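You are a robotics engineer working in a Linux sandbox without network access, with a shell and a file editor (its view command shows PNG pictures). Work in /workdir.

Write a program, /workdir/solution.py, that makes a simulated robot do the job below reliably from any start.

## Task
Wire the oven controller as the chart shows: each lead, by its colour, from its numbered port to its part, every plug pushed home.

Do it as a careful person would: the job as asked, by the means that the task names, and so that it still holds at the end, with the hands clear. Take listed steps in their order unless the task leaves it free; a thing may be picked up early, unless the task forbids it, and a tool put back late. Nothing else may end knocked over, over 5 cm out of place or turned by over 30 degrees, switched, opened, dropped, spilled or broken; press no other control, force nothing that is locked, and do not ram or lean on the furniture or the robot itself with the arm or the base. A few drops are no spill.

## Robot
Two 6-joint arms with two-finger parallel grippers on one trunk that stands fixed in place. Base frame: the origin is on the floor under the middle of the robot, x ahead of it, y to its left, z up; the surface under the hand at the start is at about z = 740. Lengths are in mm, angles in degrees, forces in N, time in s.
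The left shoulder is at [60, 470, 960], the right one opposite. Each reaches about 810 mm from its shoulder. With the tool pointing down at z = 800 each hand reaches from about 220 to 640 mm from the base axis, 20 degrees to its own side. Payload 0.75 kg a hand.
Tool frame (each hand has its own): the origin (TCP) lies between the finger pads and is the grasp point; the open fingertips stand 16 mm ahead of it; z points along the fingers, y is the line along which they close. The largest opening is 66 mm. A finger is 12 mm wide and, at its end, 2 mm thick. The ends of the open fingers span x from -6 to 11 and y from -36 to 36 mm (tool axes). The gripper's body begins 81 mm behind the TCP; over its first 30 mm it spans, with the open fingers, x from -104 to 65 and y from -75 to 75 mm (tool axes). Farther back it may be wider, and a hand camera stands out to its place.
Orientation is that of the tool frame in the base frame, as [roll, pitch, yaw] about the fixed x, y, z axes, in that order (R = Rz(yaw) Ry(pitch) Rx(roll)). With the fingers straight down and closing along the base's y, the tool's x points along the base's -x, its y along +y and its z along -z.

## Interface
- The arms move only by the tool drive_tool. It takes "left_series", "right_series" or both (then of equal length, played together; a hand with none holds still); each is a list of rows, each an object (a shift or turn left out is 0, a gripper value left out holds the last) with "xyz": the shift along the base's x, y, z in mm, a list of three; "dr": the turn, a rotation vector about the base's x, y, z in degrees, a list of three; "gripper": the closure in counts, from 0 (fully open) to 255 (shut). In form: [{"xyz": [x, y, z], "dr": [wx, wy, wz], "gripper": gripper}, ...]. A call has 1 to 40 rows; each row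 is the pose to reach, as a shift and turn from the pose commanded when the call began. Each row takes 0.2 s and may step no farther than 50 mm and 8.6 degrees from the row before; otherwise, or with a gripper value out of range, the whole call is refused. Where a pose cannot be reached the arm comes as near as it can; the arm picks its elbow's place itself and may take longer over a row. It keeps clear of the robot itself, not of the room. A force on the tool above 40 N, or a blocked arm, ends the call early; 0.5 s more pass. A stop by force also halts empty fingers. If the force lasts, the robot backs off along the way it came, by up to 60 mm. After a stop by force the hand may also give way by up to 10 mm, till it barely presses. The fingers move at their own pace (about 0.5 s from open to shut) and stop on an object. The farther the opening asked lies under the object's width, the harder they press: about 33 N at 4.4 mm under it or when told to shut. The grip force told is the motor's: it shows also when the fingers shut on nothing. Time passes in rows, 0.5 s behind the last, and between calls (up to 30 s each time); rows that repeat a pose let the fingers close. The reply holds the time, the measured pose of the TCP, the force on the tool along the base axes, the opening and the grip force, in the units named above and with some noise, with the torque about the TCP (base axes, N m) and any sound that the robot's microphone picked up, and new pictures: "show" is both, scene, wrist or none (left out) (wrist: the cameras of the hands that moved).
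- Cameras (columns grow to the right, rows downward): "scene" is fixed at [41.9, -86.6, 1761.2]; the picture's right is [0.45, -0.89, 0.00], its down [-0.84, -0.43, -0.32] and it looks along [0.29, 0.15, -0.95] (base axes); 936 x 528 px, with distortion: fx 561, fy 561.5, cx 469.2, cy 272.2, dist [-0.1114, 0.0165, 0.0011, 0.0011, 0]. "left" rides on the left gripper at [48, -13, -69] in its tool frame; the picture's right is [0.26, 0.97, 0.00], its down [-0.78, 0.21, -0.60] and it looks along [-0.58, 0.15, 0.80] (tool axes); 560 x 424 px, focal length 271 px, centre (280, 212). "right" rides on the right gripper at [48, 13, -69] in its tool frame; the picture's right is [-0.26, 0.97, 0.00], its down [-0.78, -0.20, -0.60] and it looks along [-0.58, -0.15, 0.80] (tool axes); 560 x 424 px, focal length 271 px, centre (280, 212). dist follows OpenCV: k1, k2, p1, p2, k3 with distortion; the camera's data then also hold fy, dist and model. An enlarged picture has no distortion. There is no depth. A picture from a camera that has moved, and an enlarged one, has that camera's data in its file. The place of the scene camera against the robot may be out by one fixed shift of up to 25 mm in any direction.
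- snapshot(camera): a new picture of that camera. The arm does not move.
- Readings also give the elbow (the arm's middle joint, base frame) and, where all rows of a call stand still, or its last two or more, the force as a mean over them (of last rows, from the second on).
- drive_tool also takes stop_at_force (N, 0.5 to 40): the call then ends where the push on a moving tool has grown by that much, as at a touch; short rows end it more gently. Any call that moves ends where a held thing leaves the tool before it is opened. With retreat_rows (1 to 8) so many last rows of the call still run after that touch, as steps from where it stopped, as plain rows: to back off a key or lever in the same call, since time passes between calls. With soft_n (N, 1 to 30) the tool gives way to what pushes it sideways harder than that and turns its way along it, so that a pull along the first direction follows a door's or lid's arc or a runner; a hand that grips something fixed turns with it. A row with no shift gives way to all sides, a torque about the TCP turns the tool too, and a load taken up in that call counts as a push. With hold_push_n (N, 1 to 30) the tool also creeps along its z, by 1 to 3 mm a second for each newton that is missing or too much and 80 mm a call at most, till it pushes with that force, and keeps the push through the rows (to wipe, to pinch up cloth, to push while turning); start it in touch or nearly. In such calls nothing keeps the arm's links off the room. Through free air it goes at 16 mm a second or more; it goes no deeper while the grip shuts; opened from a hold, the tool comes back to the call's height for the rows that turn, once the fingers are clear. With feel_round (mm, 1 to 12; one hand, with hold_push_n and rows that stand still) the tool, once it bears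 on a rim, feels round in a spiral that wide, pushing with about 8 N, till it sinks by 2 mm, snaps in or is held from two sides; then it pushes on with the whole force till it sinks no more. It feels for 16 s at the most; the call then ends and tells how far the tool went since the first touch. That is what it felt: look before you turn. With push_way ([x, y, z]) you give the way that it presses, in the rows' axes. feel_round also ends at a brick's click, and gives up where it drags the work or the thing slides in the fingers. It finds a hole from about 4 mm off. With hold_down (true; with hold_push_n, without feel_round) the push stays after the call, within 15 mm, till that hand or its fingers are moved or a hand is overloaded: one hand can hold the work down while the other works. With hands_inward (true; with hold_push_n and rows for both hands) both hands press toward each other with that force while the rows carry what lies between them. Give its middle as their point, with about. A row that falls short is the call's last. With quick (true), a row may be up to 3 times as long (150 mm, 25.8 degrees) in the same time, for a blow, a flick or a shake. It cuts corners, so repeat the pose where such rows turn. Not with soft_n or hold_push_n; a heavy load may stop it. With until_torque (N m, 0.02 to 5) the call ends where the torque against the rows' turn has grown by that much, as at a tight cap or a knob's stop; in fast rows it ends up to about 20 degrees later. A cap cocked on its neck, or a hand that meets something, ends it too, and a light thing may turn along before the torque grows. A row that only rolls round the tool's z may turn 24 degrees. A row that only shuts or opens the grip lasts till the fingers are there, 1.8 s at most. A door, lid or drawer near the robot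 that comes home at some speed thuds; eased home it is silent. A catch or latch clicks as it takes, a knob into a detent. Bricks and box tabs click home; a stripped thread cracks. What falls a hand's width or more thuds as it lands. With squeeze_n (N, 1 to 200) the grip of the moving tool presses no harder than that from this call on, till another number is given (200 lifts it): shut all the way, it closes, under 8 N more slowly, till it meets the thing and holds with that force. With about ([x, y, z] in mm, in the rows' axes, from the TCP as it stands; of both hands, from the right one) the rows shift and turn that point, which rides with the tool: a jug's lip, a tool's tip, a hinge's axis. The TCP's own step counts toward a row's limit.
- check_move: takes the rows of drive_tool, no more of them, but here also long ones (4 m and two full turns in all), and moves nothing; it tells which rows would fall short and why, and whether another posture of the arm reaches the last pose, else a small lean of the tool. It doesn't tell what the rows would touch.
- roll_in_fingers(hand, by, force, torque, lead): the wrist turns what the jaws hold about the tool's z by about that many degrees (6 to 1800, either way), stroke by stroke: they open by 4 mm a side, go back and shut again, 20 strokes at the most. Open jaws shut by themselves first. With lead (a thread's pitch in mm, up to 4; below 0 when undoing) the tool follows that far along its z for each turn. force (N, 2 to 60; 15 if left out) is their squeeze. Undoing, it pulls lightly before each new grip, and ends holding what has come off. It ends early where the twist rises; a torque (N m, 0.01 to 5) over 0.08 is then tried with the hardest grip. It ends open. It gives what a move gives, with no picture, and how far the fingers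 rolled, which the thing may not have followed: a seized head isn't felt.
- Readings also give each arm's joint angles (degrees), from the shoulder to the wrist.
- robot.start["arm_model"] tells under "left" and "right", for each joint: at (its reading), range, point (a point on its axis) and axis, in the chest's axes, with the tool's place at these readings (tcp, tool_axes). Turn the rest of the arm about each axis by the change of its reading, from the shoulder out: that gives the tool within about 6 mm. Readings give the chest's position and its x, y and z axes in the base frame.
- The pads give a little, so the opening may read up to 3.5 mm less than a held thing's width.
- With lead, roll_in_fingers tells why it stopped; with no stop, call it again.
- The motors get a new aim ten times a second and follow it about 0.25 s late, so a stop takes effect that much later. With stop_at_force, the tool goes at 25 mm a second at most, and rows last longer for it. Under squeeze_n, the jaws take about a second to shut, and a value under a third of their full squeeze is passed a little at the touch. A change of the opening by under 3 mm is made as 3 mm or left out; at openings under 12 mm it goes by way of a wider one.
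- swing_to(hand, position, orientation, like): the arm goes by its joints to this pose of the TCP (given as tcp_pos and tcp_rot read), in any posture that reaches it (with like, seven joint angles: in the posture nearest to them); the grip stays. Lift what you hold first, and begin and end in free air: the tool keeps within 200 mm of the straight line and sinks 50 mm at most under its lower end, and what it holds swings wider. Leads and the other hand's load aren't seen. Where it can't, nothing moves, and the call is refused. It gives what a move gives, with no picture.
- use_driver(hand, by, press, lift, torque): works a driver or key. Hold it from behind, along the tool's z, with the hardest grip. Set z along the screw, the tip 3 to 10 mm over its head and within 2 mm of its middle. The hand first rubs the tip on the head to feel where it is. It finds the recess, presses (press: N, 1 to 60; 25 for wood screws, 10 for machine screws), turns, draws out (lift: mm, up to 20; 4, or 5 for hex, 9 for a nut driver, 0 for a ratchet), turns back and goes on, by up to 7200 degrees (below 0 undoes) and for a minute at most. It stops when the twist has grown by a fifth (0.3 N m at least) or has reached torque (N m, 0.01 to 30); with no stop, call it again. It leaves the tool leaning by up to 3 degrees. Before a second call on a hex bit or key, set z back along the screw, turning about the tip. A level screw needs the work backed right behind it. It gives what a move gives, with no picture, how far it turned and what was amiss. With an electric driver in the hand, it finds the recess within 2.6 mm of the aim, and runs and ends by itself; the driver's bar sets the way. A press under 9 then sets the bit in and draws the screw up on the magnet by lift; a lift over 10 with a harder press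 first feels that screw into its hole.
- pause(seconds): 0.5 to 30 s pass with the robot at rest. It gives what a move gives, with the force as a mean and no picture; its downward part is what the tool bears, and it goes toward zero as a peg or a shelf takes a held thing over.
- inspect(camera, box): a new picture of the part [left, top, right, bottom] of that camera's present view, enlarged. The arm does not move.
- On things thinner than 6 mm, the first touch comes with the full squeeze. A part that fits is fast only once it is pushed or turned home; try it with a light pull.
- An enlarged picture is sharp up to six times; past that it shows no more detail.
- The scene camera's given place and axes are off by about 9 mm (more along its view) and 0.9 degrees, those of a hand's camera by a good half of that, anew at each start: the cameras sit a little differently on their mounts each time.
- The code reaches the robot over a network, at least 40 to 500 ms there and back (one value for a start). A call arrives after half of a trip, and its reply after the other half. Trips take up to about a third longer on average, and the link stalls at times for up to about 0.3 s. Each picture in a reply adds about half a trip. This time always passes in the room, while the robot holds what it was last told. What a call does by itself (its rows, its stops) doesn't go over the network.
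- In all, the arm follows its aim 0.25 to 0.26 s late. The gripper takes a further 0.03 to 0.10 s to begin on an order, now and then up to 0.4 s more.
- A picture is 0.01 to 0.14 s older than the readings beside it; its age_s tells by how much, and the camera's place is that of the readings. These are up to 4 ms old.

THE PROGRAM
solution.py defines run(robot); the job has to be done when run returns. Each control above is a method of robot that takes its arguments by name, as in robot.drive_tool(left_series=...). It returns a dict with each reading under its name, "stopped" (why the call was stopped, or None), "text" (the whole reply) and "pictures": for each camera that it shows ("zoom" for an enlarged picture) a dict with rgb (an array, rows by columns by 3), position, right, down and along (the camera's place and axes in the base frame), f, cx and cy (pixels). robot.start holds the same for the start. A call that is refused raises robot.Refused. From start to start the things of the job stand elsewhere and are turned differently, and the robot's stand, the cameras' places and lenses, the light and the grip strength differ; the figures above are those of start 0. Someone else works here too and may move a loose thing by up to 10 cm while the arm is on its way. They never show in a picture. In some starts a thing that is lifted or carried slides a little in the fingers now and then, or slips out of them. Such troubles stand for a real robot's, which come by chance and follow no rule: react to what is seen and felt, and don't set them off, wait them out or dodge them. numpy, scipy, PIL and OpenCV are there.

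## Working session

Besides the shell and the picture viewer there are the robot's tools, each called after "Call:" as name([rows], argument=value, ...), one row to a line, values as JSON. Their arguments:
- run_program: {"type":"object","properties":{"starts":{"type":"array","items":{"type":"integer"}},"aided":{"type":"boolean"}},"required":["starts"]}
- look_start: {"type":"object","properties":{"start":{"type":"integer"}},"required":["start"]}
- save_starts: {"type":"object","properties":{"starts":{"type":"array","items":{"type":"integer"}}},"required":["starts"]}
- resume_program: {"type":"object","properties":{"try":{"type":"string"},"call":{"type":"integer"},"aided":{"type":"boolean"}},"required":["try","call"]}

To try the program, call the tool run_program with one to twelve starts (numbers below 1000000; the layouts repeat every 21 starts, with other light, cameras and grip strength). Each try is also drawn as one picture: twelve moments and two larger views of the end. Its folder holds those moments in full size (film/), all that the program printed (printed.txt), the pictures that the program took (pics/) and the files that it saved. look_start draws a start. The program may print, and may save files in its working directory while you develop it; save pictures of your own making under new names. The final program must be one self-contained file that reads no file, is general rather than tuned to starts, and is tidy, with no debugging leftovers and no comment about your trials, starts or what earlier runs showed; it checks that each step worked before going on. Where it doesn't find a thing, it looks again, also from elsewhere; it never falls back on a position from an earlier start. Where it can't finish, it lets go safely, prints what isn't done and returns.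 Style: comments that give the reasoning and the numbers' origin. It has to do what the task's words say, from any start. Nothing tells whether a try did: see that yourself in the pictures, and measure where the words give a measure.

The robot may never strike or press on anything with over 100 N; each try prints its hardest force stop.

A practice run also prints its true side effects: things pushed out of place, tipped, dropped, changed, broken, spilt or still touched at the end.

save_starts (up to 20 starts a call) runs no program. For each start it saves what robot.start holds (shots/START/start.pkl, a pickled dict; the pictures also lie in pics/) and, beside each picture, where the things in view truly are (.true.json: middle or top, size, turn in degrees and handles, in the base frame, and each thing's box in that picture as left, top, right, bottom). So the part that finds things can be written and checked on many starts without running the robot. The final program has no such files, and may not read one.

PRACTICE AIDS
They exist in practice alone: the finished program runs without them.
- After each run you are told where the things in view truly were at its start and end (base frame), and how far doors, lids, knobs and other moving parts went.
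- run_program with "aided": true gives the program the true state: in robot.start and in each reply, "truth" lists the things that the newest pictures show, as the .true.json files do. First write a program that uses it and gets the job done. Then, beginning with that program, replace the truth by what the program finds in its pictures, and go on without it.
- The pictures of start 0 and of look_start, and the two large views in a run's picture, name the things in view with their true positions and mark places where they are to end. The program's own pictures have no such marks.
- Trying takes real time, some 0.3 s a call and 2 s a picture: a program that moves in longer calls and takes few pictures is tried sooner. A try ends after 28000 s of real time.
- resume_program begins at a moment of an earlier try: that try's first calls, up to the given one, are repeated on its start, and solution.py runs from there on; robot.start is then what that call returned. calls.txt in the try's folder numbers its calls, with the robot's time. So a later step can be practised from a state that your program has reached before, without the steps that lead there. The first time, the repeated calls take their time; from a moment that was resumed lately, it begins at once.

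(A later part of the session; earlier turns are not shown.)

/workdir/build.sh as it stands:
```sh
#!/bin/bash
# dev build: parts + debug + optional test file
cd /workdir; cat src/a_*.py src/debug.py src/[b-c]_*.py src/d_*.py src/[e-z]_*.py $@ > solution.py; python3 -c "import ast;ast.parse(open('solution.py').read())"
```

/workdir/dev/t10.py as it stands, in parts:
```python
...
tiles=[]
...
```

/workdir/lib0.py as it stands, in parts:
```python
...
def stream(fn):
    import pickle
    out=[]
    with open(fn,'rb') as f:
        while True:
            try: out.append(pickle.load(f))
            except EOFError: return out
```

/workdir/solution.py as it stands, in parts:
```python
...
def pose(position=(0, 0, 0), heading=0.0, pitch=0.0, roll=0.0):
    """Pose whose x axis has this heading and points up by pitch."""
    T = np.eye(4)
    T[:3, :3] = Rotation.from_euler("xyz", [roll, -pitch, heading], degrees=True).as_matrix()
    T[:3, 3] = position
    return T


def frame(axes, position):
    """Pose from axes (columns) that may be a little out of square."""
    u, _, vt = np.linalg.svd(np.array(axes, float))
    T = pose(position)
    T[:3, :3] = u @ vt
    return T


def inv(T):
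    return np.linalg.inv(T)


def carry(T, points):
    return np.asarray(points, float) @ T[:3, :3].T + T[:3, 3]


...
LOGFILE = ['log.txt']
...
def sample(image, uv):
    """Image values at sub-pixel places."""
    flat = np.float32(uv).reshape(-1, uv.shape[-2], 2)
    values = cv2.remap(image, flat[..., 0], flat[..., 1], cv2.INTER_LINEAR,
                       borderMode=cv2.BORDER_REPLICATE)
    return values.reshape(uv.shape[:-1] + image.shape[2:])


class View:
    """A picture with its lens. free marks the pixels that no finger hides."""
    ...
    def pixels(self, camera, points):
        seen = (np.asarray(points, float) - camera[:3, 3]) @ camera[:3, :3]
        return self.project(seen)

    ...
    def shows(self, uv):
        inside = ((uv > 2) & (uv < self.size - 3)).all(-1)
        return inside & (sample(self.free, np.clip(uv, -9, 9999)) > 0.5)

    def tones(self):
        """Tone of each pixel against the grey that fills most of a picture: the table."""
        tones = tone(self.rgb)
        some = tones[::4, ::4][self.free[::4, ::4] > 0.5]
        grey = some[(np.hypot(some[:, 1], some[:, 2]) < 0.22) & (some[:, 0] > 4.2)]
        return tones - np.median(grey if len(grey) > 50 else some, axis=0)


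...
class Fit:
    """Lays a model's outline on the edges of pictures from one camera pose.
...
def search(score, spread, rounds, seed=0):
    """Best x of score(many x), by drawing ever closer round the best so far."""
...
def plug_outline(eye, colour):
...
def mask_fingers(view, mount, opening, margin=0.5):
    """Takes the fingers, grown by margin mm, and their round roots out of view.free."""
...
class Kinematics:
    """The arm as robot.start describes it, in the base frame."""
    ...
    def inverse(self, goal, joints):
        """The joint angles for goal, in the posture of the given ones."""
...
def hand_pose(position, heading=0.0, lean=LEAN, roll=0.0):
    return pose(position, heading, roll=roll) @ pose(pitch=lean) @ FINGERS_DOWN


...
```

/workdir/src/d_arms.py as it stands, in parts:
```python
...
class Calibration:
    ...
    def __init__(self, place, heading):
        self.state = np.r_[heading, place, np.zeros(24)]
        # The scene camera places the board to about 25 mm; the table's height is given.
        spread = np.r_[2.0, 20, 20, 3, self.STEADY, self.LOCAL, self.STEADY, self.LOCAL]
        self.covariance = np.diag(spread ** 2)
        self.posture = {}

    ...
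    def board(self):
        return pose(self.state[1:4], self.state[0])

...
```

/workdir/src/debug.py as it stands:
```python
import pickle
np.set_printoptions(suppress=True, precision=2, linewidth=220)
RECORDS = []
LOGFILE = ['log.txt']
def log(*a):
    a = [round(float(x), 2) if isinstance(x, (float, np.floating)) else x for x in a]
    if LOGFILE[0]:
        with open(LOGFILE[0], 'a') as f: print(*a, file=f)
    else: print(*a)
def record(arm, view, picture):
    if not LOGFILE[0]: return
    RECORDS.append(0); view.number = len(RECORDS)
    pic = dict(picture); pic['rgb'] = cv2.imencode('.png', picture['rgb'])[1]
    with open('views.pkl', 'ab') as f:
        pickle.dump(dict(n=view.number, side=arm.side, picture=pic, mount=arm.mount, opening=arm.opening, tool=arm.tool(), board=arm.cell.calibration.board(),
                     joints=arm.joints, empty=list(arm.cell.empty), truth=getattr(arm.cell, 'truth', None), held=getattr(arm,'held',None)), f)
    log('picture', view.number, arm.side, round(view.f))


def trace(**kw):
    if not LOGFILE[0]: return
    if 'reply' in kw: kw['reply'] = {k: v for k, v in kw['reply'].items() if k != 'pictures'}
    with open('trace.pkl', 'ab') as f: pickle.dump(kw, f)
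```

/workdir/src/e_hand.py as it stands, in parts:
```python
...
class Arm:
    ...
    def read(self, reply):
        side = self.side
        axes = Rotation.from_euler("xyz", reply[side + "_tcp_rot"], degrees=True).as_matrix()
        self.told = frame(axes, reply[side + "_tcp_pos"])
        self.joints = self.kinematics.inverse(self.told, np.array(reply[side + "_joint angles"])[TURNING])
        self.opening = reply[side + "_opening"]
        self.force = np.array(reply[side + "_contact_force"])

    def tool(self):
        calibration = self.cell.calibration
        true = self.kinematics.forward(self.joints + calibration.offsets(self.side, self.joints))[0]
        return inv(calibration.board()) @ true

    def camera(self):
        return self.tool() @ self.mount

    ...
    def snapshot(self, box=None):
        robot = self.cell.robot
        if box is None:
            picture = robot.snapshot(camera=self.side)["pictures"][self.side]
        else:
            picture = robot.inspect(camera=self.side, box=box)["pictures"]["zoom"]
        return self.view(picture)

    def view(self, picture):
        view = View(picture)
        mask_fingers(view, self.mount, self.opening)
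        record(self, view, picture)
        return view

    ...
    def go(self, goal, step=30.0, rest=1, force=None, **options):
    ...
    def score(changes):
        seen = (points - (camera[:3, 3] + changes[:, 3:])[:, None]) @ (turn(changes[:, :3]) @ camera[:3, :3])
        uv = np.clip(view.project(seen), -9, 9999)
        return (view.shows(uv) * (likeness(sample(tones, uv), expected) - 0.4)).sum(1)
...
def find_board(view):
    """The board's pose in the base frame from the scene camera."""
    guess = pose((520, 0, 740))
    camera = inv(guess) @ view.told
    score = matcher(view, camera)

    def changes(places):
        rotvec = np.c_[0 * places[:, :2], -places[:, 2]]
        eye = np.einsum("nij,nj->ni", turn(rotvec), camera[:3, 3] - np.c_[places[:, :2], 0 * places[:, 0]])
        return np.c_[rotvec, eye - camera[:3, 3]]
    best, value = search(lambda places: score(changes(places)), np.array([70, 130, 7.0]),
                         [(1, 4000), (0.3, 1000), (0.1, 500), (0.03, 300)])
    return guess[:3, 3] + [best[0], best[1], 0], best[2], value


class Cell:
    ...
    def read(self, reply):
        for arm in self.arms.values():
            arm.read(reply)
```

```bash
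cd /workdir && python3 - <<'EOF'
s=open('src/e_hand.py').read()
s=s.replace("""    best, value = search(lambda places: score(changes(places)), np.array([70, 130, 7.0]),""","""    best, value = search(lambda places: score(changes(places)) - places[:, 2] ** 2, np.array([70, 130, 3.0]),""")
open('src/e_hand.py','w').write(s)
s=open('src/d_arms.py').read()
s=s.replace("spread = np.r_[2.0, 20, 20, 3,","spread = np.r_[2.0, 25, 25, 3,")
open('src/d_arms.py','w').write(s)
EOF
./build.sh; cat > dev/t14.py <<'EOF'
import pickle,time,json
exec(open('solution.py').read()); LOGFILE[0]=None
L=[]
log=lambda *a:L.append(a)
class R: pass
data=[];stats={}
for n in range(20):
    r=R(); r.start=st=pickle.load(open(f'shots/{n}/start.pkl','rb')); L.clear()
    c=Cell(r); print(n,L[0][1][:2].round(),round(L[0][2],1),[a[-3:] for a in L if a[0]=='locate'],c.calibration.state[:4].round(1))
    B=inv(c.calibration.board())
    for side,arm in c.arms.items():
        v=arm.view(st['pictures'][side]); cam=arm.camera()
        tr=json.load(open(f'shots/{n}/pics/000_scene.true.json')); tr=tr if isinstance(tr,list) else tr['things']
        P=[(t['name'].split()[0],pose(carry(B,t['centre']),t['yaw']+90)@pose((-9.75,0,0))) for t in tr if 'plug' in t['name']]
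        data.append(dict(n=n,side=side,picture=st['pictures'][side],mount=arm.mount,opening=arm.opening,camera=cam,plugs=P))
pickle.dump(data,open('tmp/startviews.pkl','wb'))
EOF
ls shots/0/pics; head -c 600 shots/0/pics/000_scene.true.json; python3 dev/t14.py
```

```text
000_left.json
000_left.png
000_left.true.json
000_right.json
000_right.png
000_right.true.json
000_scene.json
000_scene.png
000_scene.true.json
{"time_s": 0.0, "things": [{"name": "red lead", "centre": [321.0, 249.0, 744.0], "corners": [[255.0, 212.0, 742.0], [411.0, 220.0, 747.0], [422.0, 271.0, 747.0], [266.0, 298.0, 742.0]], "top_z": 747.0, "box": [349, 202, 419, 283]}, {"name": "red plug", "centre": [454.0, 271.0, 747.0], "size": [14.0, 14.0, 68.0], "yaw": -90.0, "tilt": 90, "foot_top_z": [740.0, 754.0], "box": [403, 185, 407, 198]}, {"name": "red plug", "centre": [443.0, 219.0, 747.0], "size": [14.0, 14.0, 68.0], "yaw": -91.0, "tilt": 90, "foot_top_z": [739.0, 755.0], "box": [418, 192, 433, 216]}, {"name": "white lead", "centre":0 [497.  17.] 1.0 [(277, 0.98, True), (344, 0.93, True)] [  0.6 492.7  15.3 739.5]
1 [530. 111.] -0.7 [(251, 0.99, True), (259, 0.95, True)] [ -0.4 541.  122.5 739.9]
2 [544.  70.] 0.4 [(301, 0.96, True), (299, 0.91, True)] [ -0.6 543.   19.7 739.2]
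3 [477.  24.] 0.6 [(239, 0.97, True), (302, 0.95, True)] [  0.3 495.2  21.1 739.9]
4 [483.   8.] -0.4 [(317, 0.96, True), (239, 0.98, True)] [ -1.7 496.6  12.6 739.9]
5 [503.  41.] 0.7 [(271, 0.98, True), (290, 0.94, True)] [  0.9 495.2  23.  739.9]
6 [483.  32.] -0.2 [(257, 0.98, True), (277, 0.92, True)] [  0.1 494.5  18.9 740.7]
7 [484.   9.] 0.9 [(332, 0.95, True), (257, 0.93, True)] [ -0.8 486.4  17.1 739.9]
8 [508.  39.] 0.8 [(329, 0.98, True), (245, 0.95, True)] [  1.4 538.1  22.9 739.7]
9 [542. 161.] -0.3 [(343, 0.98, True), (276, 0.94, True)] [  0.9 543.3 127.  740.1]
10 [532.  50.] -0.0 [(248, 0.94, True), (309, 0.92, True)] [  0.2 537.7  75.7 740. ]
11 [496.  18.] 1.0 [(336, 0.99, True), (319, 0.98, True)] [  0.7 495.6  21.9 740.5]
12 [506.  18.] -0.3 [(400, 0.98, True), (287, 0.93, True)] [ -1.  498.1  15.4 738.9]
13 [531. 119.] -0.4 [(343, 0.97, True), (279, 0.92, True)] [ -1.  545.6 117.8 740.1]
14 [541.  26.] -0.1 [(381, 0.95, True), (269, 0.96, True)] [  0.6 543.9  22.  739.9]
15 [547.  65.] -0.2 [(287, 0.96, True), (357, 0.91, True)] [ -0.2 544.2  72.1 740. ]
16 [550.  91.] -0.0 [(293, 0.97, True), (339, 0.92, True)] [ -0.2 544.5 119.1 740.3]
17 [470.  46.] -0.3 [(329, 0.98, True), (336, 0.97, True)] [  0.2 498.2  20.3 740.8]
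18 [536.  76.] -0.1 [(310, 0.95, True), (302, 0.91, True)] [  0.6 542.9  75.6 739.7]
19 [535. 157.] 0.4 [(352, 0.98, True), (281, 0.9, True)] [ -0.2 548.9 118.6 739.9]
```

```bash
cd /workdir && cat > dev/t15.py <<'EOF'
import pickle
exec(open('solution.py').read()); LOGFILE[0]=None
D=pickle.load(open('tmp/startviews.pkl','rb')); S={}; tiles=[]
for d in D:
    v=View(d['picture']); mask_fingers(v,d['mount'],d['opening']); t=v.tones(); cam=d['camera']
    for col,P in d['plugs']:
        P=P.copy(); P[2,3]=7
        pts=carry(P,[[x,y,0] for x in (-7,0,7) for y in (-2,2)]); uv=v.pixels(cam,pts)
        side=carry(P,[[x,y,0] for x in (-7,0,7) for y in (-18,18)]); uv2=v.pixels(cam,side)
        if v.shows(uv).all() and v.shows(uv2).all(): S.setdefault(col,[]).append(np.r_[np.median(sample(t,uv),0),np.median(sample(t,uv2),0)])
    if d['n']%4==0: tiles.append(d['picture']['rgb'])
for c,a in S.items():
    a=np.array(a); print(c,len(a)); print(np.percentile(a,[5,50,95],axis=0))
cv2.imwrite('tmp/m.png',cv2.resize(np.vstack([np.hstack(tiles[:5]),np.hstack(tiles[5:])]),None,fx=.6,fy=.6,interpolation=cv2.INTER_AREA)[...,::-1])
EOF
python3 dev/t15.py
```

```text
red 34
[[-0.78  0.7   0.03 -0.2  -0.01 -0.01]
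 [-0.59  1.    0.07 -0.11 -0.   -0.01]
 [-0.38  1.09  0.1  -0.07  0.   -0.  ]]
white 59
[[ 0.14 -0.   -0.01 -0.26 -0.02 -0.01]
 [ 0.32  0.01  0.01 -0.15 -0.01 -0.  ]
 [ 0.41  0.02  0.01 -0.04 -0.    0.  ]]
blue 52
[[-0.54 -0.48 -0.61 -0.24 -0.02 -0.02]
 [-0.38 -0.4  -0.56 -0.14 -0.01 -0.01]
 [-0.28 -0.3  -0.45 -0.04  0.    0.  ]]
yellow 55
[[-0.34  0.12  0.55 -0.29 -0.01 -0.01]
 [-0.15  0.18  1.1  -0.15 -0.    0.01]
 [-0.07  0.2   1.34 -0.07  0.01  0.02]]
green 27
[[-0.68 -0.84  0.4  -0.28 -0.01 -0.  ]
 [-0.51 -0.75  0.55 -0.14 -0.    0.01]
 [-0.37 -0.56  0.59 -0.08  0.    0.01]]
```

View /workdir/tmp/m.png

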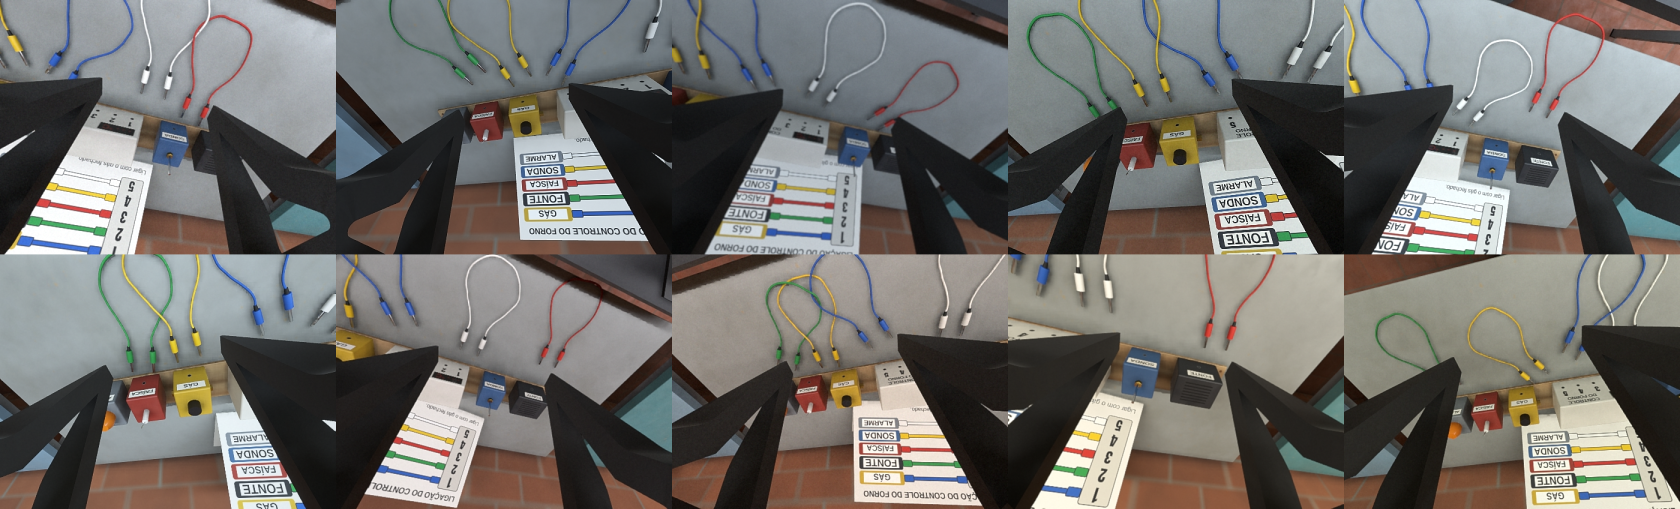

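```bash
cd /workdir && cat > dev/t16.py <<'EOF'
import pickle
exec(open('solution.py').read()); LOGFILE[0]=None
st=pickle.load(open('shots/11/start.pkl','rb')); chest = frame(np.transpose(st["chest axes"]), st["chest position"])
K=Kinematics(st['arm_model']['right'],chest)
for name,z,lean,hd,roll in (('pick',758,25,0,0),('pick hd30',758,25,30,0),('pick hd-30',758,25,-30,0),('travel',880,25,0,0),('look',860,-5,0,0)):
    print(name,'(reach,J4,J5)')
    for x in (260,320,380,440,500):
        row=[]
        for y in (-460,-380,-300,-200,-100,0,60):
            g=hand_pose((x,y,z),hd,lean,roll); a=np.degrees(np.arctan2(y+470,x-60))
            q=K.inverse(hand_pose((x,y,z),hd,0),np.array([a,20,110,0,50,a])); q=K.inverse(g,q)
            w=g[:3,3]-K.hand_length*g[:3,2]
            row.append('%3d %4d %3d'%(np.linalg.norm(w-K.shoulder),q[3],q[4]))
        print(x,' | '.join(row))
EOF
python3 dev/t16.py
```

```text
pick (reach,J4,J5)
260 117    4 -26 | 147 -136  22 | 206  -95  20 | 294  -60  26 | 388  -42  36 | 484  -32  48 | 542  -28  58
320 177    4 -16 | 198 -134  15 | 245  -92  17 | 322  -58  24 | 410  -41  35 | 502  -31  48 | 558  -27  59
380 236    7  -8 | 252 -118   9 | 291  -78  14 | 358  -51  23 | 439  -37  35 | 526  -29  49 | 580  -25  62
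440 296   46  -1 | 309  -74   7 | 341  -56  14 | 400  -42  24 | 473  -33  37 | 555  -26  53 | 607  -22  74
500 356   -5   6 | 367  -33  10 | 394  -37  17 | 446  -32  27 | 513  -27  40 | 589  -22  60 | 638  -20  69
pick hd30 (reach,J4,J5)
260 132  134  24 | 137  -10 -23 | 181   23 -16 | 261  -98  12 | 352  -54  19 | 446  -34  30 | 504  -28  39
320 190  120  18 | 193  -26 -14 | 227   11  -9 | 295  -85   8 | 377  -44  17 | 467  -29  30 | 522  -24  39
380 249   97  14 | 252  122   9 | 278  -20  -3 | 336  -47   7 | 410  -31  18 | 494  -23  32 | 547  -19  42
440 309   70  15 | 311   73   9 | 333   36   5 | 382  -14  10 | 449  -19  21 | 526  -17  36 | 576  -15  48
500 368   48  18 | 370   41  14 | 388   21  12 | 432   -2  17 | 492  -10  27 | 563  -11  43 | 610  -10  69
pick hd-30 (reach,J4,J5)
260 138 -123  23 | 184  -83  24 | 248  -56  30 | 337  -40  40 | 431  -31  52 | 528  -25  67 | 586  -23  82
320 195 -111  18 | 229  -78  22 | 283  -56  29 | 364  -40  40 | 453  -31  52 | 545  -26  68 | 602  -24  87
380 253  -91  16 | 280  -68  22 | 326  -52  30 | 398  -39  40 | 480  -31  53 | 568  -26  71 | 623  -24  86
440 311  -67  16 | 334  -56  23 | 373  -46  31 | 438  -36  42 | 514  -30  56 | 597  -25  79 | 649  -23  83
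500 371  -48  20 | 390  -45  26 | 424  -39  34 | 482  -33  46 | 552  -28  61 | 630  -24  80 | 679  -22  80
travel (reach,J4,J5)
260 153   -4  28 | 177  -28  32 | 229  -34  37 | 310  -34  43 | 400  -30  51 | 494  -27  62 | 551  -25  72
320 202   -3  23 | 221  -25  26 | 264  -32  33 | 337  -32  41 | 421  -29  50 | 511  -26  62 | 567  -24  72
380 256   -2  22 | 271  -20  25 | 307  -28  31 | 372  -29  39 | 450  -27  49 | 535  -24  63 | 588  -23  76
440 312   -2  24 | 325  -15  26 | 355  -23  31 | 412  -25  40 | 484  -24  51 | 564  -22  66 | 615  -21  82
500 369   -1  27 | 380  -11  29 | 406  -18  34 | 457  -21  43 | 522  -21  54 | 597  -20  75 | 646  -19  78
look (reach,J4,J5)
260 239    0  51 | 255    2  51 | 293    3  51 | 360    4  54 | 440    4  61 | 527    4  73 | 581    4  85
320 294    0  52 | 307    1  53 | 340    3  54 | 399    4  58 | 472    4  66 | 554    4  78 | 606    4 101
380 351    0  56 | 362    1  56 | 390    2  58 | 443    3  63 | 510    3  71 | 586    4  88 | 635    4  96
440 409    0  60 | 419    1  61 | 443    2  64 | 490    3  69 | 551    3  79 | 623    3  97 | 669    3  94
500 468    0  67 | 476    1  68 | 497    1  71 | 540    2  77 | 596    3  93 | 663    3  95 | 706    3  92
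```

```bash
cd /workdir && cat > dev/x5.py <<'EOF'
def run(robot):
    cell = Cell(robot); L, R = cell.arms['left'], cell.arms['right']
    R.go(hand_pose((-200,-280,230),0,0), gripper=160)
    L.go(hand_pose((-200,200,260),0,0))
    out=[]
    def shot():
        v=L.snapshot(); out.append(dict(rgb=v.rgb.astype(np.uint8), f=v.f, c=v.centre, cam=inv(R.tool())@L.camera(), opening=R.opening))
    R.go(hand_pose((-200,-120,230),0,0))
    L.go(hand_pose((-200,130,290),-45,20)); L.go(hand_pose((-200,130,290),-90,45)); shot()
    R.go(hand_pose((-200,-120,230),45,0)); shot()
    R.go(hand_pose((-200,-120,230),90,0)); shot()
    R.go(hand_pose((-200,-120,230),90,45), gripper=255); shot()
    pickle.dump(out,open('shape.pkl','wb'))
EOF
./build.sh dev/x5.py
```

```text
(no output)
```

Call:
run_program(starts=[11])

```text
start 11: the program ran to its end; ended at 23 s after 12 calls; force stops 0; side effects: none; picture: runs/010_start11/film.png
truly, at the start (base frame, mm): red lead middle [323.0, 230.0, 743.0]; red plug middle [423.0, 314.0, 747.0], turned -62.0 degrees; red plug middle [449.0, 269.0, 747.0], turned -62.0 degrees; white lead middle [312.0, 176.0, 745.0]; white plug middle [440.0, 145.0, 747.0], turned -114.0 degrees; white plug middle [421.0, 99.0, 747.0], turned -110.0 degrees; blue lead middle [324.0, 9.0, 743.0]; blue plug middle [447.0, -34.0, 747.0], turned -121.0 degrees; blue plug middle [421.0, -78.0, 747.0], turned -121.0 degrees; yellow lead middle [301.0, -144.0, 743.0]; yellow plug middle [430.0, -172.0, 747.0], turned -113.0 degrees; yellow plug middle [410.0, -219.0, 747.0], turned -113.0 degrees; green lead middle [314.0, -292.0, 743.0]; green plug middle [444.0, -301.0, 747.0], turned -105.0 degrees; green plug middle [431.0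, -351.0, 747.0], turned -105.0 degrees
truly, at the end (base frame, mm): red lead middle [323.0, 230.0, 743.0]; red plug middle [423.0, 314.0, 747.0], turned -62.0 degrees; red plug middle [449.0, 269.0, 747.0], turned -62.0 degrees; white lead middle [312.0, 176.0, 745.0]; white plug middle [440.0, 145.0, 747.0], turned -114.0 degrees; white plug middle [421.0, 99.0, 747.0], turned -110.0 degrees; blue lead middle [324.0, 9.0, 743.0]; blue plug middle [447.0, -34.0, 747.0], turned -121.0 degrees; blue plug middle [421.0, -78.0, 747.0], turned -121.0 degrees; yellow lead middle [301.0, -144.0, 743.0]; yellow plug middle [430.0, -172.0, 747.0], turned -113.0 degrees; yellow plug middle [410.0, -219.0, 747.0], turned -113.0 degrees; green lead middle [314.0, -292.0, 743.0]; green plug middle [444.0, -301.0, 747.0], turned -105.0 degrees; green plug middle [431.0, -351.0, 747.0], turned -105.0 degrees
```

```bash
cd /workdir && cat > dev/t17.py <<'EOF'
import pickle,glob
exec(open('solution.py').read())
D=pickle.load(open(sorted(glob.glob('runs/*/shape.pkl'))[-1],'rb')); tiles=[]
for d in D:
    im=np.clip(255*(d['rgb']/255.)**.55,0,255).astype(np.uint8); im=cv2.resize(im,None,fx=1.3,fy=1.3)
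    def px(p):
        s=(np.array(p,float)-d['cam'][:3,3])@d['cam'][:3,:3]; return tuple(np.int32((d['c']+d['f']*s[:2]/s[2])*1.3))
    for z in (-81,-111):
        c=[(-104,-75,z),(-104,75,z),(65,75,z),(65,-75,z)]
        for a,b in zip(c,c[1:]+c[:1]): cv2.line(im,px(a),px(b),(255,255,0) if z==-81 else (0,255,255),1)
    cv2.line(im,px((0,0,0)),px((0,0,-200)),(255,0,0),1)
    tiles.append(im[::-1,::-1])
cv2.imwrite('tmp/m.png',np.vstack([np.hstack(tiles[:2]),np.hstack(tiles[2:])])[...,::-1])
EOF
python3 dev/t17.py
```

```text
(no output)
```

View /workdir/tmp/m.png

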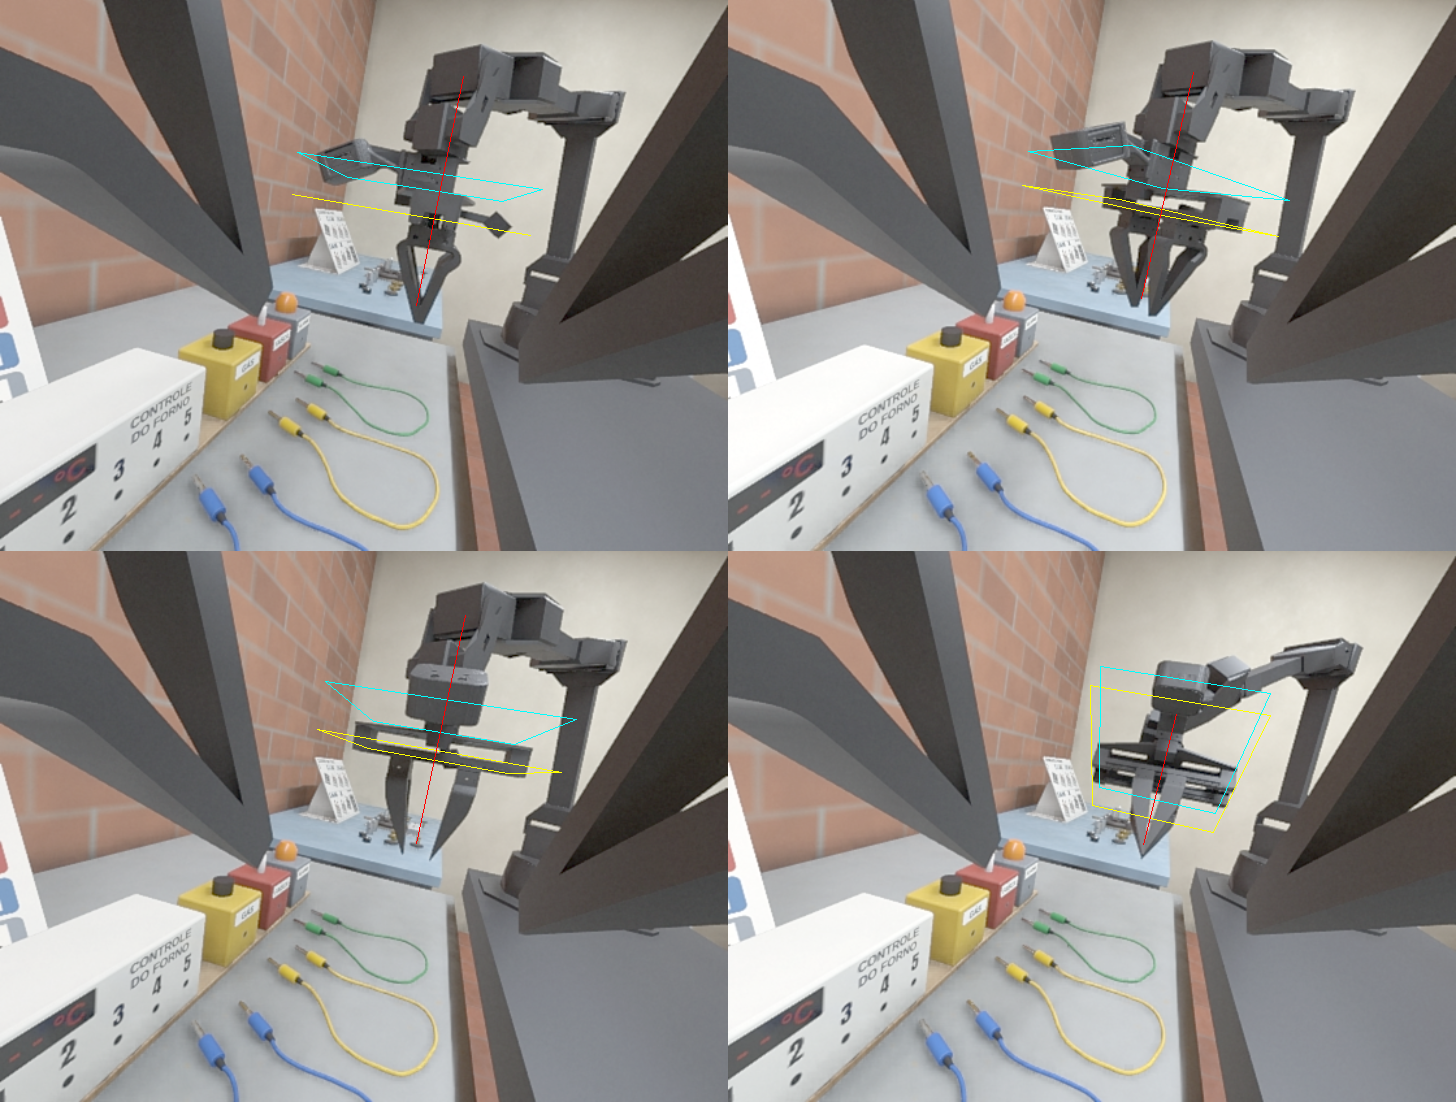

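```bash
cd /workdir
cat > dev/t18.py <<'EOF'
# measure sleeve geometry with plug at known place
import pickle,sys
exec(open('solution.py').read()); LOGFILE[0]=None
from lib0 import stream
V=stream('runs/009_start11/views.pkl')
for r in V: print(r['n'],round(r['picture']['f']),r['tool'][:3,3],r['opening'])
tiles=[]
for r in V[-5:-2]:
    if r['picture']['f']<400: continue
    p=r['picture']; p['rgb']=cv2.imdecode(p['rgb'],1); v=View(p)
    cam=inv(pose((-13.9,-300,40)))@r['tool']@r['mount']
    fit=Fit([v],lambda e:plug_outline(e,'green'),lambda x:inv(pose(x[:3],x[3],x[4]))@cam,np.diag([1,1,1,.3,.3])**2,(10,6,4,3,2)); print(fit.x,fit.found)
    x=fit.x; cam=inv(pose(x[:3],x[3],x[4]))@cam
    im=cv2.resize(np.clip(255*(p['rgb']/255.)**.6,0,255).astype(np.uint8)[20:400,100:440],None,fx=2.4,fy=2.4,interpolation=cv2.INTER_CUBIC)
    a=np.linspace(0,2*np.pi,36)
    for x,rr in ((-13.9,4.2),(-24,3.0),(-13.1,7),(13.1,7)):
        for u in v.pixels(cam,np.c_[x+0*a,rr*np.cos(a),rr*np.sin(a)]): cv2.circle(im,tuple(np.int32(((u-[100,20]+.5)*2.4-.5)*16)),22,(255,255,0),-1,cv2.LINE_AA,4)
    tiles.append(im)
cv2.imwrite('tmp/m.png',np.hstack(tiles)[...,::-1])
EOF
python3 dev/t18.py | tail -9
```

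```text
10 716 [ -24.75 -299.25   51.1 ] 12.5
11 716 [ -17.35 -299.22   51.39] 12.5
12 716 [ -14.89 -299.59   51.51] 12.5
13 271 [ -12.18 -299.07   52.66] 34.6
14 716 [ -12.18 -299.07   52.66] 34.6
15 271 [ -31.62 -298.17  101.9 ] 34.6
16 271 [ -28.43 -240.35   70.37] 34.6
[-0.12  0.53  0.73  0.3   0.15] 29
[ 0.4   0.42  0.2  -0.14  0.43] 43
```

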